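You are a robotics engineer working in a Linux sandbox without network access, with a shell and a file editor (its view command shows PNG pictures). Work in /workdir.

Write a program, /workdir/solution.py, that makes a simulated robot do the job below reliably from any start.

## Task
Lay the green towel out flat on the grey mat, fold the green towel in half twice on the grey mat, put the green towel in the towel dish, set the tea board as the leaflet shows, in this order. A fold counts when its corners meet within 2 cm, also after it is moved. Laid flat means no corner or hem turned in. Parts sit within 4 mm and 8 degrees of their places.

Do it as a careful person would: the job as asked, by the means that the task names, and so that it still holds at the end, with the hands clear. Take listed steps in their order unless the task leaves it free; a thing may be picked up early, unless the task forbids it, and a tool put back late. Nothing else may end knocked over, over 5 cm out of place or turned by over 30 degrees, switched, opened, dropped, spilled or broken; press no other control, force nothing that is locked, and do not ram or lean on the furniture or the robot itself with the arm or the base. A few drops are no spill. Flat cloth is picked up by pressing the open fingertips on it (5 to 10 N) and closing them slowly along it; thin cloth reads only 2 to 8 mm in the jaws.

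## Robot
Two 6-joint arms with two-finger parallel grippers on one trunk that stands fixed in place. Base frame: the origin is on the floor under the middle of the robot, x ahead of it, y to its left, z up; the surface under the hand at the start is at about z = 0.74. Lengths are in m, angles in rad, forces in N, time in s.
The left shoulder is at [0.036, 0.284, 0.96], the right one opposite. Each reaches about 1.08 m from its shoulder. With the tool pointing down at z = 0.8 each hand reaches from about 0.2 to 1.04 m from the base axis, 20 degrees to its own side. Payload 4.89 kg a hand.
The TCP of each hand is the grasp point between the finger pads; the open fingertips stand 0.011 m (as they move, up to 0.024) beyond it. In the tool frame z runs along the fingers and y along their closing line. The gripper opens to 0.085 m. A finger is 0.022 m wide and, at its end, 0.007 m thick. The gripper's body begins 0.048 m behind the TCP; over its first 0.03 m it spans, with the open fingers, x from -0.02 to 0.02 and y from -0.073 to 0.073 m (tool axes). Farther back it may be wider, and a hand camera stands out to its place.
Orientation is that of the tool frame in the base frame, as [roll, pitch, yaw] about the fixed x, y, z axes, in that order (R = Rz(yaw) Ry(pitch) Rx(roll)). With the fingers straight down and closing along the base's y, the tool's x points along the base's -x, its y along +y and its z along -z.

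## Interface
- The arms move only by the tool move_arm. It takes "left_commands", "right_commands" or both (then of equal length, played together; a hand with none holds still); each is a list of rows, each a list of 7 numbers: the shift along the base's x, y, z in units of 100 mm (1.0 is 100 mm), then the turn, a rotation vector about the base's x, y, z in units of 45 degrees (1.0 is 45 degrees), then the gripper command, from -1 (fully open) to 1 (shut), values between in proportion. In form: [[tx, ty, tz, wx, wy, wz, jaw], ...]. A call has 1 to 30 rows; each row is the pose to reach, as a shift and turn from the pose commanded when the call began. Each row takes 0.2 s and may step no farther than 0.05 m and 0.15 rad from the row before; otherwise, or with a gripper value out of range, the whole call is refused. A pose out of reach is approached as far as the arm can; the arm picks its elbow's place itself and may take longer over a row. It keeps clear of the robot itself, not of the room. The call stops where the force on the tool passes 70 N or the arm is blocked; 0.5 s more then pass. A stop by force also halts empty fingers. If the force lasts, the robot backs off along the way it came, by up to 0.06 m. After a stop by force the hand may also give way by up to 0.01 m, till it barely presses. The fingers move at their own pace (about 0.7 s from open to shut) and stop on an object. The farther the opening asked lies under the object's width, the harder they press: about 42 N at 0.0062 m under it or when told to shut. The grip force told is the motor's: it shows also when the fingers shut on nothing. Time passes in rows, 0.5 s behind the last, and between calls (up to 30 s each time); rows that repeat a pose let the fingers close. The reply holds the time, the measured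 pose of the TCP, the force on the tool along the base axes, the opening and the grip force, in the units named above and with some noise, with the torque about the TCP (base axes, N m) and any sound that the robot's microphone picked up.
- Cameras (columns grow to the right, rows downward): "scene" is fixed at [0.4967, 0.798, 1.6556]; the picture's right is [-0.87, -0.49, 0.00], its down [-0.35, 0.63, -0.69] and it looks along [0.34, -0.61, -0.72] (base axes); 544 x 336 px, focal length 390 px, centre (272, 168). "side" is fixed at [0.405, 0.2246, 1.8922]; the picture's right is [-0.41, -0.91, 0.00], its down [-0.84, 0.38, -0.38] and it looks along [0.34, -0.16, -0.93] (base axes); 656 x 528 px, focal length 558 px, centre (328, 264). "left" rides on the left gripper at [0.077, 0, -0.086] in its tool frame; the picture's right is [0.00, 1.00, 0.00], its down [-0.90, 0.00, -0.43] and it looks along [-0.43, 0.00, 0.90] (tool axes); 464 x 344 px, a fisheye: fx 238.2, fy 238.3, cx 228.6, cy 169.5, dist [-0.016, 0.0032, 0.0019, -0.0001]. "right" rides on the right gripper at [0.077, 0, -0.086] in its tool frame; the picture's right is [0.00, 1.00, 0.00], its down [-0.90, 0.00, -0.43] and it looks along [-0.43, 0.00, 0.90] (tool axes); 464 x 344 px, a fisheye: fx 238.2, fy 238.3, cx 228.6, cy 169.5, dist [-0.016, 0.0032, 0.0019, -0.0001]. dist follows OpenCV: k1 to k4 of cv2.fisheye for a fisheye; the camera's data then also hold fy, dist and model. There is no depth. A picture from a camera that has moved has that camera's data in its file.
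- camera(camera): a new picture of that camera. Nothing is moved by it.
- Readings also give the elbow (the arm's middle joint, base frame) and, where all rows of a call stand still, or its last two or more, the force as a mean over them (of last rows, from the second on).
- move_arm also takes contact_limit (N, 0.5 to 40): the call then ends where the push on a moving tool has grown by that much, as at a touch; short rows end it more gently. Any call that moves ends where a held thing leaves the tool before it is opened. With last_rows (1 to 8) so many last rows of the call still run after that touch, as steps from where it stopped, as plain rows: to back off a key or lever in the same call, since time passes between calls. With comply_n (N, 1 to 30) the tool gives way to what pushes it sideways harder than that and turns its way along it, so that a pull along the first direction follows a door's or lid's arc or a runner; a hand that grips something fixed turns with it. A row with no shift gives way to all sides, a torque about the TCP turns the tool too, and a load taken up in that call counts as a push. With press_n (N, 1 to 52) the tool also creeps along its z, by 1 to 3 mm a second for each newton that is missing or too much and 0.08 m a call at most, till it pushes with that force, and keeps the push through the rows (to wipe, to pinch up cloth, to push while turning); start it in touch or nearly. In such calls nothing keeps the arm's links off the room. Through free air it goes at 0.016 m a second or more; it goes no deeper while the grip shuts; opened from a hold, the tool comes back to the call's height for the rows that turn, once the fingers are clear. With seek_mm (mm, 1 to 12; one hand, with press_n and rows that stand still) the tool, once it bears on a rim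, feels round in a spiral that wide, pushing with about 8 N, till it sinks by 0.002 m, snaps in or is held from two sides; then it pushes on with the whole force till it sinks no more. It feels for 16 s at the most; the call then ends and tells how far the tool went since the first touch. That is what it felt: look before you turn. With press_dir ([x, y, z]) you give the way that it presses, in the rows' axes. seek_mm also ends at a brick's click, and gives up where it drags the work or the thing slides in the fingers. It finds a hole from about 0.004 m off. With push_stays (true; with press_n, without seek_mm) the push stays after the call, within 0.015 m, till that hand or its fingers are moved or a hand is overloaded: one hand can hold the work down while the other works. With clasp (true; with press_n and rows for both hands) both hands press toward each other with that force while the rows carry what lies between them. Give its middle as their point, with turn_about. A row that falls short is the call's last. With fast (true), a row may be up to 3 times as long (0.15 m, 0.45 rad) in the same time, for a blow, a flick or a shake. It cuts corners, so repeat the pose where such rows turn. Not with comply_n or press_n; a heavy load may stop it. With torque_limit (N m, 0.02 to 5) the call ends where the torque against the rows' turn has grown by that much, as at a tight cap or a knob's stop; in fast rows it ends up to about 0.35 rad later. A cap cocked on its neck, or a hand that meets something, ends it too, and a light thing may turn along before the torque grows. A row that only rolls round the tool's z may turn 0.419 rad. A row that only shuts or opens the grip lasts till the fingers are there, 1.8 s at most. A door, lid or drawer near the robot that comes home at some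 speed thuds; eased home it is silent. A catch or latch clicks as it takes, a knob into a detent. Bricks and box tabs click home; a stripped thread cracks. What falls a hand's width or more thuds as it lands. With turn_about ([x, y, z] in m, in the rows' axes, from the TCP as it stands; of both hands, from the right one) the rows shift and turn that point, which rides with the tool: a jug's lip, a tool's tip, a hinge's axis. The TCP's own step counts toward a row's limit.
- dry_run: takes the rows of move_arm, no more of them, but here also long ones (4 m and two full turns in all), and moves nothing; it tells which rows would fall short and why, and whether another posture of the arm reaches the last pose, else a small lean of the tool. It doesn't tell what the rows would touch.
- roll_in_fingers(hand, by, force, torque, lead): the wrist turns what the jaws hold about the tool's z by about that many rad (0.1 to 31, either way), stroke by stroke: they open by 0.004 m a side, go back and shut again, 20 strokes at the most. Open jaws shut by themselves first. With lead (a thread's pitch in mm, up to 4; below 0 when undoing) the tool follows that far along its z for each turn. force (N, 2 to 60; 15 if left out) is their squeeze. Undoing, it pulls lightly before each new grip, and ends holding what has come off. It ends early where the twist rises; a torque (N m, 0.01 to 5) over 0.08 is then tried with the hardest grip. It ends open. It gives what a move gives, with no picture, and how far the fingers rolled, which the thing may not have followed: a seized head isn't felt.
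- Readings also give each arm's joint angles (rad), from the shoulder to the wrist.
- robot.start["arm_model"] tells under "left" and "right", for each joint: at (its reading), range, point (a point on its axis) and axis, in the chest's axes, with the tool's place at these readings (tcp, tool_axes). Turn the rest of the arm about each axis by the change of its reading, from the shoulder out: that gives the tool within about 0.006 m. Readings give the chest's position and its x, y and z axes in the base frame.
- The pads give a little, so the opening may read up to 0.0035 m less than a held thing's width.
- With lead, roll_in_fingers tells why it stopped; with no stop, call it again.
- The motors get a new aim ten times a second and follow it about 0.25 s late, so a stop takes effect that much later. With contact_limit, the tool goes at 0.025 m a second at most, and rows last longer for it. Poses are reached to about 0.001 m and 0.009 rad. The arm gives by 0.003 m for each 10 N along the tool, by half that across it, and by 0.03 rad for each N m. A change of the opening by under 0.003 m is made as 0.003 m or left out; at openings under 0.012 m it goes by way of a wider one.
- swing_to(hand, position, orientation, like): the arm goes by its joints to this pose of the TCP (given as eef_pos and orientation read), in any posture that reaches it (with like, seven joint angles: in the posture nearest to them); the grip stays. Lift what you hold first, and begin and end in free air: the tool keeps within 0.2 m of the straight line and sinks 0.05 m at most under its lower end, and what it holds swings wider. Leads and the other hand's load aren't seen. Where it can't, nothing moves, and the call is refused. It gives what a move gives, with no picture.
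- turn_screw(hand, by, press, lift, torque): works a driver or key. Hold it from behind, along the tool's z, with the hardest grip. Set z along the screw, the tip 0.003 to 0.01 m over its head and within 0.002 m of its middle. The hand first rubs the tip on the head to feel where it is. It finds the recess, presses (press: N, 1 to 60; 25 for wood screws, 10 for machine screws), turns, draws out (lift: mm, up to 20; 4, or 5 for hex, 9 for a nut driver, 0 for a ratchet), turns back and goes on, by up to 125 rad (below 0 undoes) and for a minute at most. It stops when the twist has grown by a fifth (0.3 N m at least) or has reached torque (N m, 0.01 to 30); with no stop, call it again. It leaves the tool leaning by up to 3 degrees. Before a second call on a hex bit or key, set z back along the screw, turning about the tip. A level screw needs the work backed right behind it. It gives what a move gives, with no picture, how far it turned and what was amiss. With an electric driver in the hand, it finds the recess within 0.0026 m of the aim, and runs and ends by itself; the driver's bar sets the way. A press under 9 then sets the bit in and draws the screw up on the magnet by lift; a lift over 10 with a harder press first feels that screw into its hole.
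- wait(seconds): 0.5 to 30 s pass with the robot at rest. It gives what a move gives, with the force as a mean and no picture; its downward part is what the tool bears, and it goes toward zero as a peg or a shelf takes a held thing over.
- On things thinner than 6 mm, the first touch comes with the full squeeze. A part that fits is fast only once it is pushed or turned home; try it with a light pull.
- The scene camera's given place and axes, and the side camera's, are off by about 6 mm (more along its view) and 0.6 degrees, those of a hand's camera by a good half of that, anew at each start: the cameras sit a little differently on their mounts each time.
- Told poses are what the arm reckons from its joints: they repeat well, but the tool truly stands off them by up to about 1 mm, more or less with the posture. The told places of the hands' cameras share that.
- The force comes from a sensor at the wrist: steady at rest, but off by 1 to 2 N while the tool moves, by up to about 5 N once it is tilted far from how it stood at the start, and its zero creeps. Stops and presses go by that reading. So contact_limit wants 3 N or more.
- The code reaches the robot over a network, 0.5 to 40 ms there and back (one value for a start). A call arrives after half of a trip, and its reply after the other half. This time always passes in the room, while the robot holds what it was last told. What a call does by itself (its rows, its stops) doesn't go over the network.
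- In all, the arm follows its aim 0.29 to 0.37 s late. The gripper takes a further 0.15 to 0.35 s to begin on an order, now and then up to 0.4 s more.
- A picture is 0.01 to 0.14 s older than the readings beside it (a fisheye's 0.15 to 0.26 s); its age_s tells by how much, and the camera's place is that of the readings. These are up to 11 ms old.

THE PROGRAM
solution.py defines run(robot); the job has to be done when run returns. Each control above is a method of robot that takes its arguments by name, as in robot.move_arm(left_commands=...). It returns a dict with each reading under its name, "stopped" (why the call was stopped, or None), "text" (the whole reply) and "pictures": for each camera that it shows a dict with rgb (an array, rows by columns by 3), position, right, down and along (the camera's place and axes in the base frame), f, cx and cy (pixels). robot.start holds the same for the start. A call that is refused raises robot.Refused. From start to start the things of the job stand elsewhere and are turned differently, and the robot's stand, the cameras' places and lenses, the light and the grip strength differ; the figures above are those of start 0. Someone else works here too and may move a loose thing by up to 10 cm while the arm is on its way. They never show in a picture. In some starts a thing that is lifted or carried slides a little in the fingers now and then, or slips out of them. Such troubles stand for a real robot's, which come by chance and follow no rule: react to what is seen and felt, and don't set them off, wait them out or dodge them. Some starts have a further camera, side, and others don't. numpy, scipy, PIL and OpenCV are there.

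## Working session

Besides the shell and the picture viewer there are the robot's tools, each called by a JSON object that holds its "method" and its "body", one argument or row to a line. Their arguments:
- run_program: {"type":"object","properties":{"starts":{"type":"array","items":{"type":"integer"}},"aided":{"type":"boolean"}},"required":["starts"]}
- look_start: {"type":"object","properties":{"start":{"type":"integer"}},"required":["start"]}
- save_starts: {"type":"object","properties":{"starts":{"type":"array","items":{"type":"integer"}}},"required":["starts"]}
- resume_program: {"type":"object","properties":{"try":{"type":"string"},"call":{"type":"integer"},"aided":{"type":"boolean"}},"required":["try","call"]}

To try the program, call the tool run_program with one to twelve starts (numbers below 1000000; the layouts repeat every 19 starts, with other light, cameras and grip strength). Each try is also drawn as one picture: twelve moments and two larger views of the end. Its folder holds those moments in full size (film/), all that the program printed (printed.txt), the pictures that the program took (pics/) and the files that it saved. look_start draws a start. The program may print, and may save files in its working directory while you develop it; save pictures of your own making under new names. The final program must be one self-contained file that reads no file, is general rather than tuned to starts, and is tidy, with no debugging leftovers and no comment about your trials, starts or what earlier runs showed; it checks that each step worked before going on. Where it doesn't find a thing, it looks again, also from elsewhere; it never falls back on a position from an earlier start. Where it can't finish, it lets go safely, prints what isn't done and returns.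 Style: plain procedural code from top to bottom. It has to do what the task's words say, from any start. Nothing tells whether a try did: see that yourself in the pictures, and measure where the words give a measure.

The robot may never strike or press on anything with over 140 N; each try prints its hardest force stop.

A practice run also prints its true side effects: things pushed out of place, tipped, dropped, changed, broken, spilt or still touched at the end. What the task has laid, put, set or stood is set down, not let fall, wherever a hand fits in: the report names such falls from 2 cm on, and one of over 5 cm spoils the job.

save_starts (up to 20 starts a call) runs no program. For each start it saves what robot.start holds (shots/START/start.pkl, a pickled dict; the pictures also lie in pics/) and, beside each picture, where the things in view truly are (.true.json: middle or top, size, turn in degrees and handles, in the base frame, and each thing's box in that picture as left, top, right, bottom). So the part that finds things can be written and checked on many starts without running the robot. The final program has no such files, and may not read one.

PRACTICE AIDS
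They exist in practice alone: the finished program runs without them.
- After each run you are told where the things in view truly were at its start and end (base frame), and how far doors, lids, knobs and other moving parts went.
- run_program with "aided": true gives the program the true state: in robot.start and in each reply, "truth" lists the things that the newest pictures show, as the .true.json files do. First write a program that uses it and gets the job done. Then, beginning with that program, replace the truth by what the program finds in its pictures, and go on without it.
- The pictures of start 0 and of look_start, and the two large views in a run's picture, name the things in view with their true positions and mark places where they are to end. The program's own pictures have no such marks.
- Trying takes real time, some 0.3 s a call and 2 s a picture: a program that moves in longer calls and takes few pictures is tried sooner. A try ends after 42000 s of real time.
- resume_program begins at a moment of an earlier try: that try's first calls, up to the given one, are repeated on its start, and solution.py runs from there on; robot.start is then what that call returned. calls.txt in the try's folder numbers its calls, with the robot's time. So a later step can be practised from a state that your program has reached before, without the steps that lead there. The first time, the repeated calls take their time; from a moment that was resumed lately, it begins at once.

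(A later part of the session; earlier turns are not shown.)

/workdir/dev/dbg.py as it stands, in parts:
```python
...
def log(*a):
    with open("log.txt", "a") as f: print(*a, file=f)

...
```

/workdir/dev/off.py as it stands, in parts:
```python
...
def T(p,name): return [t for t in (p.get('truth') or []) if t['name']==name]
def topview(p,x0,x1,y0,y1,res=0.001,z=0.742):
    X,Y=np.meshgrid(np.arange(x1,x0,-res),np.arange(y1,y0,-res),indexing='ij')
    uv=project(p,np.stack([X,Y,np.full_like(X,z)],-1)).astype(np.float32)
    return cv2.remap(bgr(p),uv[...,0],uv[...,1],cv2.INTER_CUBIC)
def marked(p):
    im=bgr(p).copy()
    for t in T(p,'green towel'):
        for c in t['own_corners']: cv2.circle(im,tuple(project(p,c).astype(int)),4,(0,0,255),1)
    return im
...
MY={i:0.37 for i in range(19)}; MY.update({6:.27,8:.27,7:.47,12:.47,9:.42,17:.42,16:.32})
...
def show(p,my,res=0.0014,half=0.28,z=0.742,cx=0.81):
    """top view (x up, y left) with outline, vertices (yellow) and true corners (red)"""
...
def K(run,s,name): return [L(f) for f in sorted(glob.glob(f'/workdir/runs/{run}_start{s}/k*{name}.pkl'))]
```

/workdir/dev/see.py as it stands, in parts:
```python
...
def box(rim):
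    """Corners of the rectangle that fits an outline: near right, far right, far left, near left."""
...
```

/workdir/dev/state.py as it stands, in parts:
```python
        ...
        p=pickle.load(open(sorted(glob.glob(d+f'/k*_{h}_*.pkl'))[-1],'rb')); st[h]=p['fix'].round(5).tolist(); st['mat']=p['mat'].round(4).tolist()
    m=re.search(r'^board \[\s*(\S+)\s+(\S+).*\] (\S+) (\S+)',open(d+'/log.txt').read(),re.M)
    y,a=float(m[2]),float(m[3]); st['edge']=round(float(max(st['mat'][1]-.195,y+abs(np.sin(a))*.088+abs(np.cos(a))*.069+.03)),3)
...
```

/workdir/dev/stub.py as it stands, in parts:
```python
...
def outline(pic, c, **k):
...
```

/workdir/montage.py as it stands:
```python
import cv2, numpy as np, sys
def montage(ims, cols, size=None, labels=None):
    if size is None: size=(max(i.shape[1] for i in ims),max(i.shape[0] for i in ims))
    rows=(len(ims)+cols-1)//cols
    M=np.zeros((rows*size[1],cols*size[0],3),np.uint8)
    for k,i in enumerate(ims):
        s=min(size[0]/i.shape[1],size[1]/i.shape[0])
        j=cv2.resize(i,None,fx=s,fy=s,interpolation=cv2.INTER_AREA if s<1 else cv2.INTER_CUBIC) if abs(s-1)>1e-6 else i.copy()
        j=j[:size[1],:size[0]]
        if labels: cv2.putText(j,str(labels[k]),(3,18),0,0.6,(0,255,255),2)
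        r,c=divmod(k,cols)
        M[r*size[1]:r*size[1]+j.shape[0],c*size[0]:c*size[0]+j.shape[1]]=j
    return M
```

{"method": "run_program", "body": {
  "starts": [0,1,2,3,4,6,7,9,13,16],
  "aided": true
}}

```text
start 0: the program ran to its end; ended at 311 s after 143 calls; force stops 0; side effects: none; picture: runs/037_start0/film.png
truly, at the start (base frame, m): green towel middle [0.973, -0.197, 0.758], its own corners [[0.983, -0.15, 0.741], [1.053, -0.249, 0.766], [0.984, -0.303, 0.741], [0.864, -0.089, 0.741]], 32% lying open; grey mat top [0.81, 0.37, 0.741], turned -90.0 degrees; towel dish top [0.885, 0.027, 0.744], turned -90.0 degrees; tea board middle [0.643, 0.024, 0.75], turned 92.0 degrees; clay teapot middle [0.761, -0.162, 0.766], turned -94.0 degrees; tea strainer middle [0.716, -0.289, 0.759], turned -172.0 degrees; teapot lid middle [0.779, -0.257, 0.756], turned -94.0 degrees; tasting cup middle [0.653, -0.111, 0.757], turned 87.0 degrees; tasting cup middle [0.642, -0.185, 0.757], turned -84.0 degrees; tasting cup middle [0.64, -0.26, 0.757], turned -64.0 degrees; leaflet middle [0.57, -0.447, 0.873], turned 0.0 degrees; brown sugar jar middle [0.605, -0.605, 0.807], turned 0.0 degrees; syrup stand middle [0.77, -0.65, 0.764], turned 0.0 degrees; pump collar middle [0.495, -0.63, 0.755], turned 0.0 degrees; honey jar middle [0.935, -0.605, 0.807], turned 0.0 degrees
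truly, at the end (base frame, m): green towel middle [0.711, 0.408, 0.757], its own corners [[0.637, 0.481, 0.743], [0.65, 0.445, 0.742], [0.651, 0.45, 0.743], [0.636, 0.491, 0.742]], 22% lying open; grey mat top [0.81, 0.37, 0.741], turned -90.0 degrees; towel dish top [0.885, 0.027, 0.744], turned -90.0 degrees; tea board middle [0.643, 0.024, 0.75], turned 92.0 degrees; clay teapot middle [0.761, -0.162, 0.766], turned -94.0 degrees; tea strainer middle [0.716, -0.289, 0.759], turned -172.0 degrees; teapot lid middle [0.779, -0.257, 0.756], turned -94.0 degrees; tasting cup middle [0.653, -0.111, 0.757], turned 87.0 degrees; tasting cup middle [0.642, -0.185, 0.757], turned -84.0 degrees; tasting cup middle [0.64, -0.26, 0.757], turned -64.0 degrees; red staff t-shirt middle [0.787, 0.693, 0.786], its own corners (two of the hem, then the upper outer ends) [[0.829, 0.792, 0.742], [0.811, 0.76, 0.741], [0.747, 0.79, 0.77], [0.761, 0.79, 0.744]], the middle of its top edge [0.765, 0.635, 0.818], 12% lying open; towel dish middle [0.885, 0.027, 0.75], turned -90.0 degrees
trouble stopped in row 8 (left hand): the held thing left the tool; the commanded pose is now the measured one

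start 1: the program ran to its end; ended at 314 s after 145 calls; force stops 0; side effects: tea cloth is still touched; picture: runs/037_start1/film.png
truly, at the start (base frame, m): green towel middle [0.935, -0.209, 0.76], its own corners [[0.973, -0.142, 0.741], [1.008, -0.274, 0.741], [0.902, -0.201, 0.791], [0.902, -0.085, 0.741]], 28% lying open; grey mat top [0.81, 0.37, 0.741], turned -90.0 degrees; towel dish top [0.885, 0.027, 0.744], turned -90.0 degrees; tea board middle [0.672, 0.113, 0.751], turned 94.0 degrees; clay teapot middle [0.734, -0.101, 0.766], turned -88.0 degrees; tea strainer middle [0.711, -0.262, 0.759], turned -79.0 degrees; teapot lid middle [0.781, -0.259, 0.756], turned -95.0 degrees; tasting cup middle [0.64, -0.066, 0.757], turned 58.0 degrees; tasting cup middle [0.653, -0.192, 0.757], turned -93.0 degrees; tasting cup middle [0.624, -0.267, 0.757], turned 140.0 degrees; leaflet middle [0.57, -0.447, 0.873], turned 0.0 degrees; brown sugar jar middle [0.605, -0.605, 0.807], turned 0.0 degrees; syrup stand middle [0.77, -0.65, 0.764], turned 0.0 degrees; honey jar middle [0.935, -0.605, 0.807], turned 0.0 degrees; pump collar middle [0.495, -0.63, 0.755], turned 0.0 degrees
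truly, at the end (base frame, m): green towel middle [0.701, 0.471, 0.751], its own corners [[0.631, 0.547, 0.745], [0.629, 0.554, 0.745], [0.628, 0.507, 0.75], [0.637, 0.555, 0.748]], 23% lying open; grey mat top [0.81, 0.37, 0.741], turned -90.0 degrees; towel dish top [0.885, 0.027, 0.744], turned -90.0 degrees; tea board middle [0.672, 0.113, 0.751], turned 94.0 degrees; clay teapot middle [0.734, -0.101, 0.766], turned -88.0 degrees; tea strainer middle [0.711, -0.262, 0.759], turned -79.0 degrees; teapot lid middle [0.781, -0.259, 0.756], turned -95.0 degrees; tasting cup middle [0.64, -0.066, 0.757], turned 58.0 degrees; tasting cup middle [0.653, -0.192, 0.757], turned -93.0 degrees; tasting cup middle [0.624, -0.267, 0.757], turned 140.0 degrees; red staff t-shirt middle [0.787, 0.693, 0.785], its own corners (two of the hem, then the upper outer ends) [[0.829, 0.792, 0.742], [0.811, 0.76, 0.741], [0.747, 0.79, 0.77], [0.761, 0.79, 0.744]], the middle of its top edge [0.764, 0.634, 0.818], 12% lying open; towel dish middle [0.885, 0.027, 0.75], turned -90.0 degrees
trouble the folded towel could not be pinched

start 2: the program ran to its end; ended at 154 s after 74 calls; force stops 1, the hardest at 84 N; side effects: tea cloth is still touched; picture: runs/037_start2/film.png
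truly, at the start (base frame, m): green towel middle [0.919, -0.218, 0.76], its own corners [[0.963, -0.148, 0.741], [0.989, -0.276, 0.741], [0.889, -0.207, 0.781], [0.885, -0.114, 0.741]], 26% lying open; grey mat top [0.81, 0.37, 0.741], turned -90.0 degrees; towel dish top [0.885, 0.027, 0.744], turned -90.0 degrees; tea board middle [0.671, 0.03, 0.75], turned -100.0 degrees; clay teapot middle [0.712, -0.158, 0.766], turned -95.0 degrees; tea strainer middle [0.71, -0.261, 0.759], turned -91.0 degrees; teapot lid middle [0.784, -0.267, 0.756], turned -69.0 degrees; tasting cup middle [0.636, -0.12, 0.757], turned -82.0 degrees; tasting cup middle [0.63, -0.193, 0.757], turned 175.0 degrees; tasting cup middle [0.616, -0.28, 0.757], turned -101.0 degrees; leaflet middle [0.57, -0.447, 0.873], turned 0.0 degrees; brown sugar jar middle [0.605, -0.605, 0.807], turned 0.0 degrees
truly, at the end (base frame, m): green towel middle [0.64, 0.324, 0.726], its own corners [[0.82, 0.439, 0.746], [0.551, 0.485, 0.69], [0.559, 0.222, 0.602], [0.733, 0.141, 0.741]], 71% lying open; grey mat top [0.81, 0.37, 0.741], turned -90.0 degrees; towel dish top [0.885, 0.027, 0.744], turned -90.0 degrees; tea board middle [0.671, 0.03, 0.75], turned -100.0 degrees; clay teapot middle [0.712, -0.158, 0.766], turned -95.0 degrees; tea strainer middle [0.71, -0.261, 0.759], turned -91.0 degrees; teapot lid middle [0.784, -0.267, 0.756], turned -69.0 degrees; tasting cup middle [0.636, -0.12, 0.757], turned -82.0 degrees; tasting cup middle [0.63, -0.193, 0.757], turned 175.0 degrees; tasting cup middle [0.616, -0.28, 0.757], turned -101.0 degrees; towel dish middle [0.885, 0.027, 0.75], turned -90.0 degrees
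trouble stopped in row 5 (left hand): the force on the tool passed its limit at 84 N (the readings are from after the stop); the commanded pose is now the measured one

start 3: the program ran to its end; ended at 274 s after 130 calls; force stops 0; side effects: none; picture: runs/037_start3/film.png
truly, at the start (base frame, m): green towel middle [0.945, -0.203, 0.764], its own corners [[0.981, -0.145, 0.762], [1.006, -0.266, 0.741], [0.917, -0.206, 0.796], [0.934, -0.113, 0.741]], 25% lying open; grey mat top [0.81, 0.37, 0.741], turned -90.0 degrees; towel dish top [0.885, 0.027, 0.744], turned -90.0 degrees; tea board middle [0.668, 0.039, 0.75], turned -86.0 degrees; clay teapot middle [0.71, -0.15, 0.766], turned -102.0 degrees; tea strainer middle [0.72, -0.275, 0.759], turned 125.0 degrees; teapot lid middle [0.804, -0.28, 0.756], turned -96.0 degrees; tasting cup middle [0.625, -0.101, 0.757], turned -92.0 degrees; tasting cup middle [0.619, -0.171, 0.757], turned -87.0 degrees; tasting cup middle [0.635, -0.269, 0.757], turned -79.0 degrees; leaflet middle [0.57, -0.447, 0.873], turned 0.0 degrees; brown sugar jar middle [0.605, -0.605, 0.807], turned 0.0 degrees; towel dish middle [0.885, 0.027, 0.75], turned -90.0 degrees; syrup stand middle [0.77, -0.65, 0.764], turned 0.0 degrees; honey jar middle [0.935, -0.605, 0.807], turned 0.0 degrees; pump collar middle [0.495, -0.63, 0.755], turned 0.0 degrees
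truly, at the end (base frame, m): green towel middle [0.792, 0.325, 0.744], its own corners [[0.942, 0.486, 0.748], [0.628, 0.459, 0.742], [0.657, 0.237, 0.744], [0.931, 0.183, 0.751]], 82% lying open; grey mat top [0.81, 0.37, 0.741], turned -90.0 degrees; towel dish top [0.885, 0.027, 0.744], turned -90.0 degrees; tea board middle [0.668, 0.039, 0.75], turned -86.0 degrees; clay teapot middle [0.71, -0.15, 0.766], turned -102.0 degrees; tea strainer middle [0.72, -0.275, 0.759], turned 125.0 degrees; teapot lid middle [0.804, -0.28, 0.756], turned -96.0 degrees; tasting cup middle [0.625, -0.101, 0.757], turned -92.0 degrees; tasting cup middle [0.619, -0.171, 0.757], turned -87.0 degrees; tasting cup middle [0.635, -0.269, 0.757], turned -79.0 degrees; towel dish middle [0.885, 0.027, 0.75], turned -90.0 degrees; red staff t-shirt middle [0.787, 0.693, 0.786], its own corners (two of the hem, then the upper outer ends) [[0.829, 0.792, 0.742], [0.811, 0.76, 0.741], [0.747, 0.79, 0.77], [0.761, 0.79, 0.744]], the middle of its top edge [0.765, 0.635, 0.818], 12% lying open

start 4: the program ran to its end; ended at 150 s after 71 calls; force stops 1, the hardest at 88 N; side effects: tea cloth is still touched; picture: runs/037_start4/film.png
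truly, at the start (base frame, m): green towel middle [0.939, -0.207, 0.761], its own corners [[0.978, -0.145, 0.741], [1.016, -0.274, 0.741], [0.872, -0.194, 0.767], [0.874, -0.116, 0.741]], 26% lying open; grey mat top [0.81, 0.37, 0.741], turned -90.0 degrees; towel dish top [0.885, 0.027, 0.744], turned -90.0 degrees; tea board middle [0.676, 0.118, 0.751], turned -179.0 degrees; clay teapot middle [0.705, -0.164, 0.766], turned -89.0 degrees; tea strainer middle [0.696, -0.266, 0.759], turned -53.0 degrees; teapot lid middle [0.778, -0.276, 0.756], turned -174.0 degrees; tasting cup middle [0.666, -0.065, 0.757], turned -114.0 degrees; tasting cup middle [0.618, -0.191, 0.757], turned -73.0 degrees; tasting cup middle [0.618, -0.295, 0.757], turned -125.0 degrees; pump barrel middle [0.436, -0.755, 0.814], turned 0.0 degrees; pump collar middle [0.495, -0.63, 0.755], turned 0.0 degrees; brown sugar jar middle [0.605, -0.605, 0.807], turned 0.0 degrees; pump plunger middle [0.548, -0.755, 0.785], turned 0.0 degrees; leaflet middle [0.57, -0.446, 0.873], turned 0.0 degrees; parts drainer middle [0.52, -0.755, 0.764], turned 0.0 degrees
truly, at the end (base frame, m): green towel middle [0.628, 0.369, 0.722], its own corners [[0.805, 0.486, 0.742], [0.564, 0.53, 0.664], [0.538, 0.272, 0.593], [0.699, 0.188, 0.745]], 64% lying open; grey mat top [0.81, 0.37, 0.741], turned -90.0 degrees; towel dish top [0.885, 0.027, 0.744], turned -90.0 degrees; tea board middle [0.676, 0.118, 0.751], turned -179.0 degrees; clay teapot middle [0.705, -0.164, 0.766], turned -89.0 degrees; tea strainer middle [0.696, -0.266, 0.759], turned -53.0 degrees; teapot lid middle [0.778, -0.276, 0.756], turned -174.0 degrees; tasting cup middle [0.666, -0.065, 0.757], turned -114.0 degrees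; tasting cup middle [0.618, -0.191, 0.757], turned -73.0 degrees; tasting cup middle [0.618, -0.295, 0.757], turned -125.0 degrees; towel dish middle [0.885, 0.027, 0.75], turned -90.0 degrees
trouble stopped in row 2 (left hand): the force on the tool passed its limit at 88 N (the readings are from after the stop); the commanded pose is now the measured one

start 6: the program ran to its end; ended at 321 s after 159 calls; force stops 0; side effects: none; picture: runs/037_start6/film.png
truly, at the start (base frame, m): green towel middle [0.919, -0.318, 0.76], its own corners [[0.963, -0.247, 0.741], [0.989, -0.376, 0.741], [0.889, -0.307, 0.781], [0.885, -0.214, 0.741]], 26% lying open; grey mat top [0.81, 0.27, 0.741], turned -90.0 degrees; towel dish top [0.885, -0.073, 0.744], turned -90.0 degrees; tea board middle [0.666, -0.048, 0.75], turned -106.0 degrees; clay teapot middle [0.742, -0.265, 0.766], turned -26.0 degrees; tea strainer middle [0.716, -0.382, 0.759], turned -162.0 degrees; teapot lid middle [0.785, -0.356, 0.756], turned -94.0 degrees; tasting cup middle [0.634, -0.205, 0.757], turned -9.0 degrees; tasting cup middle [0.625, -0.331, 0.757], turned -89.0 degrees; tasting cup middle [0.627, -0.394, 0.757], turned -4.0 degrees; leaflet middle [0.57, -0.546, 0.873], turned 0.0 degrees; brown sugar jar middle [0.605, -0.705, 0.807], turned 0.0 degrees; towel dish middle [0.885, -0.073, 0.75], turned -90.0 degrees
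truly, at the end (base frame, m): green towel middle [0.878, -0.051, 0.754], its own corners [[0.887, -0.01, 0.745], [0.933, 0.088, 0.742], [0.881, 0.091, 0.745], [0.812, -0.041, 0.746]], 32% lying open; grey mat top [0.81, 0.27, 0.741], turned -90.0 degrees; towel dish top [0.885, -0.073, 0.744], turned -90.0 degrees; tea board middle [0.666, -0.048, 0.75], turned -106.0 degrees; clay teapot middle [0.742, -0.265, 0.766], turned -26.0 degrees; tea strainer middle [0.716, -0.382, 0.759], turned -162.0 degrees; teapot lid middle [0.785, -0.356, 0.756], turned -94.0 degrees; tasting cup middle [0.634, -0.205, 0.757], turned -9.0 degrees; tasting cup middle [0.625, -0.331, 0.757], turned -89.0 degrees; tasting cup middle [0.627, -0.394, 0.757], turned -4.0 degrees; towel dish middle [0.885, -0.073, 0.75], turned -90.0 degrees; leaflet middle [1.158, -0.094, 0.873], turned -103.0 degrees

start 7: the program ran to its end; ended at 178 s after 85 calls; force stops 1, the hardest at 95 N; side effects: tea cloth is still touched; picture: runs/037_start7/film.png
truly, at the start (base frame, m): green towel middle [0.939, -0.115, 0.761], its own corners [[0.97, -0.043, 0.741], [1.022, -0.169, 0.741], [0.902, -0.136, 0.789], [0.889, -0.007, 0.741]], 31% lying open; grey mat top [0.81, 0.47, 0.741], turned -90.0 degrees; towel dish top [0.885, 0.127, 0.744], turned -90.0 degrees; tea board middle [0.656, 0.155, 0.75], turned -98.0 degrees; clay teapot middle [0.738, -0.051, 0.766], turned -70.0 degrees; tea strainer middle [0.709, -0.165, 0.759], turned -95.0 degrees; teapot lid middle [0.771, -0.174, 0.756], turned -93.0 degrees; tasting cup middle [0.645, 0.01, 0.757], turned -102.0 degrees; tasting cup middle [0.617, -0.105, 0.757], turned 25.0 degrees; tasting cup middle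 [0.64, -0.188, 0.757], turned 108.0 degrees; leaflet middle [0.57, -0.347, 0.873], turned 0.0 degrees; brown sugar jar middle [0.605, -0.505, 0.807], turned 0.0 degrees; towel dish middle [0.885, 0.127, 0.75], turned -90.0 degrees; syrup stand middle [0.77, -0.55, 0.764], turned 0.0 degrees
truly, at the end (base frame, m): green towel middle [0.647, 0.429, 0.727], its own corners [[0.777, 0.257, 0.742], [0.809, 0.568, 0.742], [0.554, 0.6, 0.669], [0.545, 0.296, 0.645]], 75% lying open; grey mat top [0.81, 0.47, 0.741], turned -90.0 degrees; towel dish top [0.885, 0.127, 0.744], turned -90.0 degrees; tea board middle [0.656, 0.155, 0.75], turned -98.0 degrees; clay teapot middle [0.738, -0.051, 0.766], turned -70.0 degrees; tea strainer middle [0.709, -0.165, 0.759], turned -95.0 degrees; teapot lid middle [0.771, -0.174, 0.756], turned -93.0 degrees; tasting cup middle [0.645, 0.01, 0.757], turned -102.0 degrees; tasting cup middle [0.617, -0.105, 0.757], turned 25.0 degrees; tasting cup middle [0.64, -0.188, 0.757], turned 108.0 degrees; towel dish middle [0.885, 0.127, 0.75], turned -90.0 degrees
trouble stopped in row 3 (left hand): the force on the tool passed its limit at 95 N (the readings are from after the stop); the commanded pose is now the measured one

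start 9: the program ran to its end; ended at 325 s after 151 calls; force stops 0; side effects: none; picture: runs/037_start9/film.png
truly, at the start (base frame, m): green towel middle [0.942, -0.167, 0.76], its own corners [[0.982, -0.095, 0.741], [1.015, -0.229, 0.741], [0.896, -0.156, 0.774], [0.918, -0.053, 0.741]], 31% lying open; grey mat top [0.81, 0.42, 0.741], turned -90.0 degrees; towel dish top [0.885, 0.077, 0.744], turned -90.0 degrees; tea board middle [0.673, 0.078, 0.75], turned -86.0 degrees; clay teapot middle [0.71, -0.089, 0.766], turned -94.0 degrees; tea strainer middle [0.78, -0.117, 0.759], turned -93.0 degrees; teapot lid middle [0.772, -0.206, 0.756], turned -91.0 degrees; tasting cup middle [0.613, -0.057, 0.757], turned -89.0 degrees; tasting cup middle [0.621, -0.156, 0.757], turned -79.0 degrees; tasting cup middle [0.632, -0.249, 0.757], turned -26.0 degrees; leaflet middle [0.57, -0.397, 0.873], turned 0.0 degrees; towel dish middle [0.885, 0.077, 0.75], turned -90.0 degrees; brown sugar jar middle [0.605, -0.555, 0.807], turned 0.0 degrees
truly, at the end (base frame, m): green towel middle [0.884, 0.061, 0.748], its own corners [[0.822, 0.149, 0.746], [0.822, 0.149, 0.745], [0.82, 0.132, 0.751], [0.826, 0.151, 0.748]], 26% lying open; grey mat top [0.81, 0.42, 0.741], turned -90.0 degrees; towel dish top [0.885, 0.077, 0.744], turned -90.0 degrees; tea board middle [0.673, 0.078, 0.75], turned -86.0 degrees; clay teapot middle [0.71, -0.089, 0.766], turned -94.0 degrees; tea strainer middle [0.78, -0.117, 0.759], turned -93.0 degrees; teapot lid middle [0.772, -0.206, 0.756], turned -91.0 degrees; tasting cup middle [0.613, -0.057, 0.757], turned -89.0 degrees; tasting cup middle [0.621, -0.156, 0.757], turned -79.0 degrees; tasting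 cup middle [0.632, -0.249, 0.757], turned -26.0 degrees; towel dish middle [0.885, 0.077, 0.75], turned -90.0 degrees; leaflet middle [1.17, -0.008, 0.873], turned -83.0 degrees

start 13: the program ran to its end; ended at 319 s after 149 calls; force stops 0; side effects: tea cloth is still touched; picture: runs/037_start13/film.png
truly, at the start (base frame, m): green towel middle [0.919, -0.218, 0.76], its own corners [[0.963, -0.148, 0.741], [0.989, -0.276, 0.741], [0.889, -0.207, 0.781], [0.885, -0.114, 0.741]], 26% lying open; grey mat top [0.81, 0.37, 0.741], turned -90.0 degrees; towel dish top [0.885, 0.027, 0.744], turned -90.0 degrees; tea board middle [0.661, 0.048, 0.75], turned -90.0 degrees; clay teapot middle [0.718, -0.145, 0.766], turned -89.0 degrees; tea strainer middle [0.703, -0.285, 0.759], turned 113.0 degrees; teapot lid middle [0.796, -0.277, 0.756], turned -92.0 degrees; tasting cup middle [0.638, -0.139, 0.757], turned -81.0 degrees; tasting cup middle [0.641, -0.209, 0.757], turned -88.0 degrees; tasting cup middle [0.635, -0.282, 0.757], turned 4.0 degrees; leaflet middle [0.57, -0.447, 0.873], turned 0.0 degrees; towel dish middle [0.885, 0.027, 0.75], turned -90.0 degrees; brown sugar jar middle [0.605, -0.605, 0.807], turned 0.0 degrees
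truly, at the end (base frame, m): green towel middle [0.693, 0.409, 0.749], its own corners [[0.622, 0.311, 0.742], [0.631, 0.498, 0.742], [0.631, 0.491, 0.744], [0.639, 0.459, 0.759]], 28% lying open; grey mat top [0.81, 0.37, 0.741], turned -90.0 degrees; towel dish top [0.885, 0.027, 0.744], turned -90.0 degrees; tea board middle [0.661, 0.048, 0.75], turned -90.0 degrees; clay teapot middle [0.718, -0.145, 0.766], turned -89.0 degrees; tea strainer middle [0.703, -0.285, 0.759], turned 113.0 degrees; teapot lid middle [0.796, -0.277, 0.756], turned -92.0 degrees; tasting cup middle [0.638, -0.139, 0.757], turned -81.0 degrees; tasting cup middle [0.641, -0.209, 0.757], turned -88.0 degrees; tasting cup middle [0.635, -0.282, 0.757], turned 4.0 degrees; towel dish middle [0.885, 0.027, 0.75], turned -90.0 degrees; red staff t-shirt middle [0.787, 0.693, 0.786], its own corners (two of the hem, then the upper outer ends) [[0.829, 0.792, 0.742], [0.811, 0.76, 0.741], [0.747, 0.79, 0.77], [0.761, 0.79, 0.744]], the middle of its top edge [0.765, 0.635, 0.818], 12% lying open
trouble the folded towel could not be pinched

start 16: the program ran to its end; ended at 338 s after 160 calls; force stops 0; side effects: none; picture: runs/037_start16/film.png
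truly, at the start (base frame, m): green towel middle [0.944, -0.288, 0.76], its own corners [[0.99, -0.205, 0.741], [1.004, -0.342, 0.744], [0.908, -0.29, 0.789], [0.9, -0.186, 0.741]], 29% lying open; grey mat top [0.81, 0.32, 0.741], turned -90.0 degrees; towel dish top [0.885, -0.023, 0.744], turned -90.0 degrees; tea board middle [0.688, 0.002, 0.75], turned -93.0 degrees; clay teapot middle [0.716, -0.183, 0.766], turned -94.0 degrees; tea strainer middle [0.699, -0.319, 0.759], turned -74.0 degrees; teapot lid middle [0.81, -0.329, 0.756], turned -80.0 degrees; tasting cup middle [0.637, -0.153, 0.757], turned -106.0 degrees; tasting cup middle [0.618, -0.231, 0.757], turned 135.0 degrees; tasting cup middle [0.626, -0.334, 0.757], turned -95.0 degrees; leaflet middle [0.57, -0.496, 0.873], turned 0.0 degrees; brown sugar jar middle [0.605, -0.655, 0.807], turned 0.0 degrees; pump collar middle [0.495, -0.68, 0.755], turned 0.0 degrees; syrup stand middle [0.77, -0.7, 0.764], turned 0.0 degrees; towel dish middle [0.885, -0.023, 0.75], turned -90.0 degrees
truly, at the end (base frame, m): green towel middle [0.894, -0.002, 0.756], its own corners [[0.94, 0.026, 0.745], [0.817, 0.024, 0.75], [0.879, 0.144, 0.743], [0.983, 0.117, 0.742]], 32% lying open; grey mat top [0.81, 0.32, 0.741], turned -90.0 degrees; towel dish top [0.885, -0.023, 0.744], turned -90.0 degrees; tea board middle [0.688, 0.002, 0.75], turned -93.0 degrees; clay teapot middle [0.716, -0.183, 0.766], turned -94.0 degrees; tea strainer middle [0.699, -0.319, 0.759], turned -74.0 degrees; teapot lid middle [0.81, -0.329, 0.756], turned -80.0 degrees; tasting cup middle [0.637, -0.153, 0.757], turned -106.0 degrees; tasting cup middle [0.618, -0.231, 0.757], turned 135.0 degrees; tasting cup middle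 [0.626, -0.334, 0.757], turned -95.0 degrees; towel dish middle [0.885, -0.023, 0.75], turned -90.0 degrees; leaflet middle [1.162, -0.102, 0.873], turned -80.0 degrees
```

```bash
cd /workdir; cat > dev/sm.py <<'E'
"""sm.py RUN : one line a stage for each start"""
import sys,glob,re,ast,numpy as np
for d in sorted(glob.glob(f'/workdir/runs/{sys.argv[1]}_start*'),key=lambda d:int(d.split('start')[1])):
    out=[]; n=0
    for l in open(d+'/log.txt'):
        m=re.match(r'\s+towel (\w+) open (\S+) own (\[.*\]\]) top (\S+)',l)
        if m:
            o=np.array(ast.literal_eval(m[3])); D=np.sort(np.linalg.norm(o[:,None]-o,axis=-1)[np.triu_indices(4,1)])
            if m[1]=='walk': n+=1; last=m[2]; first=m[2] if n==1 else first
            if m[1]=='one': out.append('one %d'%(D[1]*1000))
            if m[1] in ('two','dish','carried','hung','final'): out.append('%s %d'%(m[1],D[-1]*1000))
        if l.startswith('FLAT'): out.append('walks %d open %s %s'%(n,last,l[5:].strip().replace('0.','.')))
        if l.startswith('TROUBLE'): out.append(l.strip()[:70])
        if l.startswith('RESULT') and n: out.append(re.sub(r"[{}' ]|0\.00","",l[8:].strip()))
    print(d.split('start')[1],'|'.join(out))
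E
python3 dev/sm.py 037
```

```text
0 walks 8 open 0.98 .314 .317 blunt .004 [-.032 -.024  .   ] -.02|l:26,r:26|one 5|l:29|two 28|l:61|TROUBLE stopped in row 8 (left hand): the held thing left the tool; th
1 walks 8 open 0.99 .312 .316 blunt .007 [-.03   .027  .   ] .0|l:26,r:26|one 10|l:61|two 15|l:16|TROUBLE the folded towel could not be pinched
2 TROUBLE stopped in row 5 (left hand): the force on the tool passed its
3 walks 10 open 0.82 .288 .282 blunt .021 [-.029 -.034  .   ] -.03
4 TROUBLE stopped in row 2 (left hand): the force on the tool passed its
6 walks 8 open 1.0 .311 .314 blunt .003 [-.03  -.022  .   ] -.01|l:28,r:24|one 5|l:71|two 15|l:2|hung 162|carried 176|dish 176
7 TROUBLE stopped in row 3 (left hand): the force on the tool passed its
9 walks 8 open 1.0 .317 .317 blunt .006 [-.028 -.035  .   ] .01|l:23,r:29|one 5|l:43|two 13|l:72|carried 28|dish 20
13 walks 8 open 1.0 .311 .314 blunt .006 [-.032 -.03   .   ] .01|l:27,r:23|one 5|l:0.0103|two 185|l:11|TROUBLE the folded towel could not be pinched
16 walks 7 open 0.98 .310 .312 blunt .007 [-.03  -.031  .   ] .01|l:26,r:26|one 8|l:4|two 39|l:2|hung 142|carried 172|dish 190
```

```bash
cd /workdir; for s in 2 4 7; do grep -E "laid t|STOPPED|walk [12]" runs/037_start$s/log.txt | cut -c1-230; tail -3 runs/037_start$s/calls.txt; done; rm -f v/a.png; python3 - <<'E'
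exec(open('/workdir/dev/off.py').read())
rows=[]
for s in (0,1,6,9,13,16):
    ims=[show(K('037',s,n)[-1],MY[s],res=0.0013,half=0.15,cx=0.72) if 0 else None for n in ()]
    ims=[]
    for n in ('left_one','left_two'):
        p=K('037',s,n)[-1]; q=dict(p); q['rgb']=marked(p)[...,::-1]; ims.append(topview(q,0.57,0.82,MY[s]-0.2,MY[s]+0.2,0.0016))
    for n,i in (('lifted',0),('two_placed',0),('lifted',1)):
        ims.append(cv2.resize(marked(K('037',s,n)[i])[60:344,20:444],(250,ims[0].shape[0])))
    rows.append(np.hstack(ims))
cv2.imwrite('v/a.png',np.vstack(rows))
E
```

```text
laid t=135.2 wall=362  | l [0.5264, 0.4569, 0.75] F[-0.9, -1.7, -0.5] w=0.002 | r [0.5174, 0.1891, 0.7461] F[0.4, 2.9, -0.5] w=0.0024
   walk 1 lag 0.216 0.119 hem 0.309 [0.065 0.    0.   ]
STOPPED t=153.8 wall=393 stopped in row 5 (left hand): the force on the tool passed i | l [0.7076, 0.1666, 0.7671] F[-0.7, -0.2, 0.3] w=0.0 | r [0.5398, 0.0095, 0.9611] F[-0.3, 1.3, -0.2] w=0.0404 stops so far: 1, the hardest at 8
72 151.1 s move_arm
73 152.4 s move_arm
74 153.8 s move_arm
laid t=132.1 wall=373  | l [0.5256, 0.5053, 0.7506] F[0.4, 0.4, -0.2] w=0.0024 | r [0.5162, 0.2279, 0.7466] F[3.5, 0.0, 2.1] w=0.0016
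   walk 1 lag 0.237 0.134 hem 0.311 [0.065 0.    0.   ]
STOPPED t=149.8 wall=403 stopped in row 2 (left hand): the force on the tool passed i | l [0.6625, 0.2142, 0.7672] F[-1.1, 0.9, 0.3] w=0.0 | r [0.538, 0.0107, 0.9617] F[1.9, -0.2, 0.0] w=0.0396 stops so far: 1, the hardest at 88 N
69 147.8 s move_arm
70 149.0 s move_arm
71 149.8 s move_arm
laid t=147.6 wall=389  | l [0.5263, 0.5835, 0.7506] F[-0.4, 0.7, -0.7] w=0.0028 | r [0.517, 0.2941, 0.746] F[-1.2, 0.5, -2.1] w=0.0012
   walk 1 lag 0.177 0.130 hem 0.315 [0.065 0.    0.   ]
   walk 1 lag 0.167 0.131 hem 0.310 [0.065 0.    0.   ]
STOPPED t=178.0 wall=436 stopped in row 3 (left hand): the force on the tool passed i | l [0.7437, 0.2799, 0.7666] F[-4.3, 0.7, 5.8] w=0.0012 | r [0.5393, 0.1097, 0.961] F[-0.4, -0.1, -0.8] w=0.04 stops so far: 1, the hardest at 9
83 175.7 s move_arm
84 176.9 s move_arm
85 178.0 s move_armTraceback (most recent call last):
  File "<stdin>", line 11, in <module>
    return _nx.concatenate(arrs, 0, dtype=dtype, casting=casting)
           ~~~~~~~~~~~~~~~^^^^^^^^^^^^^^^^^^^^^^^^^^^^^^^^^^^^^^^
ValueError: all the input array dimensions except for the concatenation axis must match exactly, but along dimension 1, the array at index 0 has size 1252 and the array at index 2 has size 1250
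```

View /workdir/v/a.png

```text
The path /workdir/v/a.png does not exist. Please provide a valid path.
```

```bash
cd /workdir; for s in 0 2 3 4 7 9; do echo == $s; grep -E "^span|towel (sheet|laid)" runs/037_start$s/log.txt | head -3 | sed -E 's/ top.*//; s/0\./\./g' | cut -c1-130; done; rm -f v/a.png; python3 - <<'E'
exec(open('/workdir/dev/off.py').read())
rows=[]
for s in (0,1,6,9,13,16):
    ims=[]
    for n in ('left_one','left_two'):
        p=K('037',s,n)[-1]; q=dict(p); q['rgb']=marked(p)[...,::-1]; ims.append(cv2.resize(topview(q,0.57,0.82,MY[s]-0.21,MY[s]+0.21,0.001),(280,166),interpolation=cv2.INTER_AREA))
    for n,i in (('lifted',0),('two_placed',0),('lifted',1)):
        ims.append(cv2.resize(marked(K('037',s,n)[i])[60:344,20:444],(250,166),interpolation=cv2.INTER_AREA))
    rows.append(np.hstack(ims))
cv2.imwrite('v/a.png',np.vstack(rows))
E
```

```text
== 0
span .28114478926144554 [.83774117 .18803301 .741     ]
   towel sheet open .16 own [[.871, .168, .78], [.848, .483, .776], [.858, .481, 1.036], [.893, .175, 1.073]]
   towel laid open .85 own [[.75, .13, .741], [.805, .443, .749], [.554, .483, .732], [.526, .175, .748]]
== 2
span .2685306176002961 [.83867498 .18901544 .741     ]
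   towel sheet open .12 own [[.852, .486, .761], [.845, .47, 1.051], [.903, .192, 1.067], [.861, .176, .785]]
   towel laid open .81 own [[.82, .439, .746], [.537, .473, .737], [.532, .188, .734], [.725, .14, .741]]
== 3
span .24361900969277162 [.83900977 .18829806 .741     ]
   towel sheet open .14 own [[.851, .484, .777], [.868, .439, 1.046], [.887, .173, 1.076], [.944, .218, .792]]
   towel laid open .76 own [[.799, .456, .742], [.562, .444, .738], [.522, .172, .754], [.765, .201, .744]]
== 4
span .27822638864116744 [.83766142 .22781483 .741     ]
   towel sheet open .15 own [[.819, .531, .774], [.86, .52, 1.035], [.883, .217, 1.072], [.874, .228, .807]]
   towel laid open .76 own [[.807, .486, .742], [.556, .521, .735], [.519, .218, .753], [.699, .188, .745]]
== 7
span .2903648089770444 [.83869355 .29375318 .741     ]
   towel sheet open .14 own [[.879, .288, .776], [.83, .599, .776], [.858, .597, 1.035], [.86, .299, 1.061]]
   towel laid open .88 own [[.765, .253, .742], [.809, .568, .742], [.555, .598, .736], [.511, .302, .745]]
== 9
span .27862157332148946 [.84022319 .23941398 .741     ]
   towel sheet open .19 own [[.862, .532, 1.034], [.826, .506, .773], [.862, .193, .815], [.916, .229, 1.052]]
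   towel laid open .78 own [[.558, .533, .737], [.803, .463, .743], [.711, .169, .741], [.553, .222, .733]]
```

View /workdir/v/a.png

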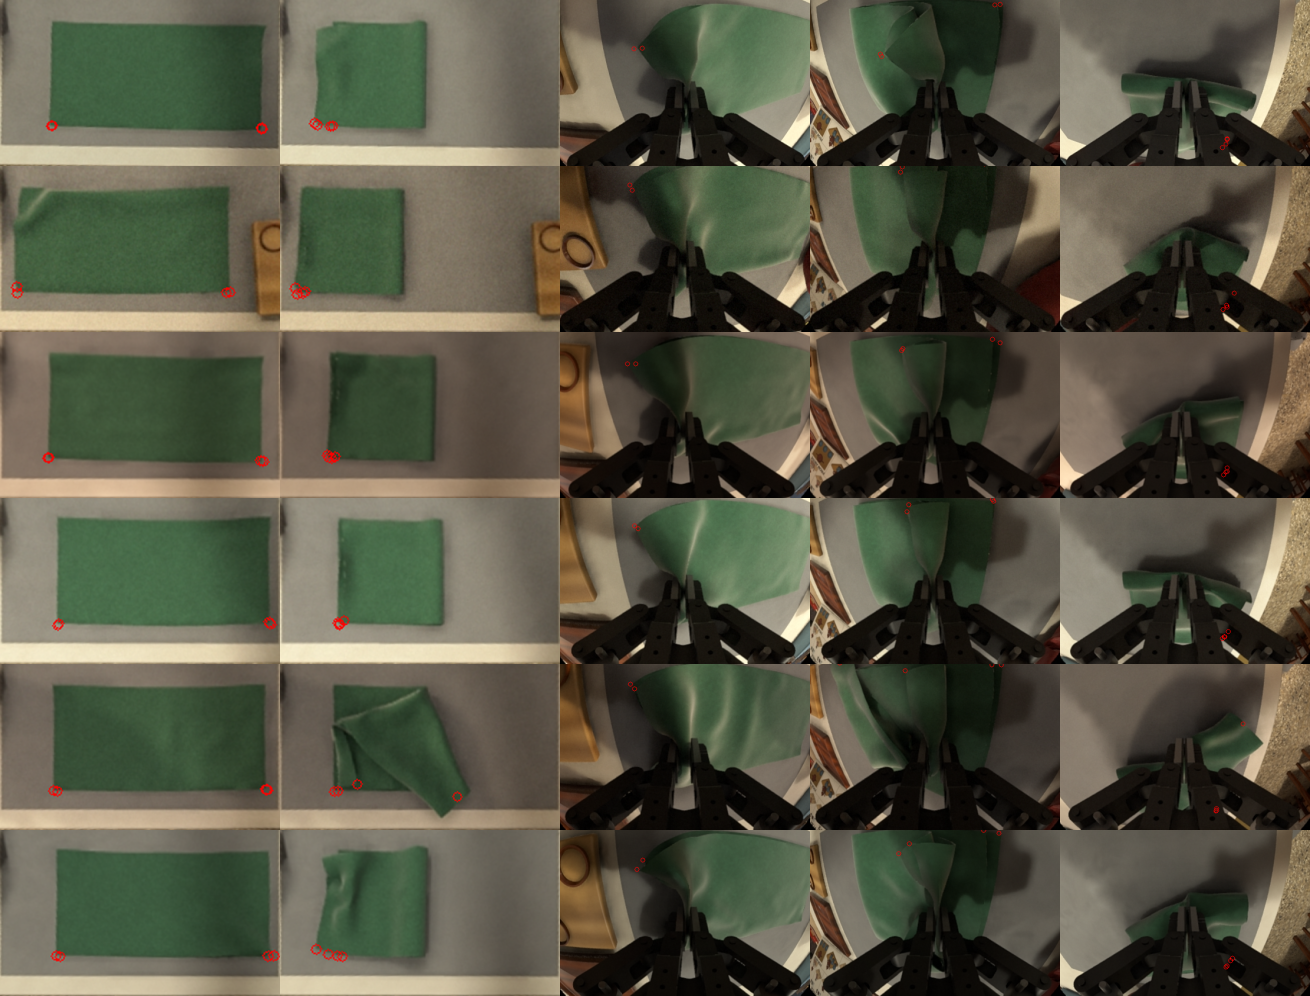

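```bash
cd /workdir
python3 - <<'E'
exec(open('/workdir/dev/off.py').read())
for s in (0,1,6,9,13,16):
    a=np.array(T(K('037',s,'walk')[-1],'green towel')[0]['own_corners']); p=K('037',s,'left_one')[-1]; b=np.array(T(p,'green towel')[0]['own_corners'])
    far=np.argsort(a[:,0])[2:]; near=np.argsort(a[:,0])[:2]; far=far[np.argsort(a[far,1])]; near=near[np.argsort(a[near,1])]
    c=box(outline(p,p['mat'])); c0=box(outline(K('037',s,'walk')[-1],p['mat']))
    print(s,'top-bottom x',((b[near]-b[far])[:,0]*1000).round(),'y',((b[near]-b[far])[:,1]*1000).round(),'z',b[near,2],b[far,2],'W %.4f'%((c[1]-c[0]+c[2]-c[3])[0]/2),'edge err',(c[[0,3],0]-np.minimum(b[near,0],b[far,0])).round(4),'mid err %.4f'%(c0[:,0].mean()-a[:,0].mean()))
E
for s in 6 16; do grep -n camera runs/037_start$s/calls.txt | tail -14 | cut -d: -f2 | tr '\n' ';'; echo; grep -E "^placed" runs/037_start$s/log.txt | cut -c1-40; done
```

```text
0 top-bottom x [-2.  1.] y [ 2. -3.] z [0.743 0.746] [0.742 0.742] W 0.1597 edge err [-0.0047 -0.0027] mid err -0.0035
1 top-bottom x [-1. 10.] y [7. 1.] z [0.746 0.744] [0.743 0.745] W 0.1558 edge err [-0.0017 -0.0018] mid err -0.0040
6 top-bottom x [-2. -1.] y [-1. -3.] z [0.746 0.746] [0.742 0.742] W 0.1562 edge err [-0.0026 -0.0017] mid err -0.0041
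9 top-bottom x [-4. -1.] y [0. 1.] z [0.747 0.744] [0.744 0.742] W 0.1610 edge err [-0.0037 -0.0027] mid err -0.0008
13 top-bottom x [1. 0.] y [-1. -5.] z [0.743 0.744] [0.742 0.742] W 0.1568 edge err [-0.0027 -0.0016] mid err -0.0029
16 top-bottom x [ 0. -1.] y [-4. -7.] z [0.75  0.746] [0.742 0.742] W 0.1594 edge err [-0.0056 -0.0012] mid err -0.0002
111 222.2 s camera;122 257.5 s camera;128 267.3 s camera;130 271.1 s camera;132 273.5 s camera;135 278.5 s camera;137 281.2 s camera;147 299.0 s camera;149 302.6 s camera;151 307.3 s camera;153 310.7 s camera;155 312.1 s camera;157 316.5 s camera;159 320.6 s camera;
placed t=247.8 wall=612  | l [0.7688, 0.
115 235.3 s camera;127 274.0 s camera;133 284.5 s camera;135 288.4 s camera;137 290.8 s camera;140 295.9 s camera;142 298.7 s camera;148 317.0 s camera;150 320.6 s camera;152 325.3 s camera;154 329.0 s camera;156 330.4 s camera;158 333.5 s camera;160 337.6 s camera;
placed t=264.1 wall=683  | l [0.7704, 0.
```

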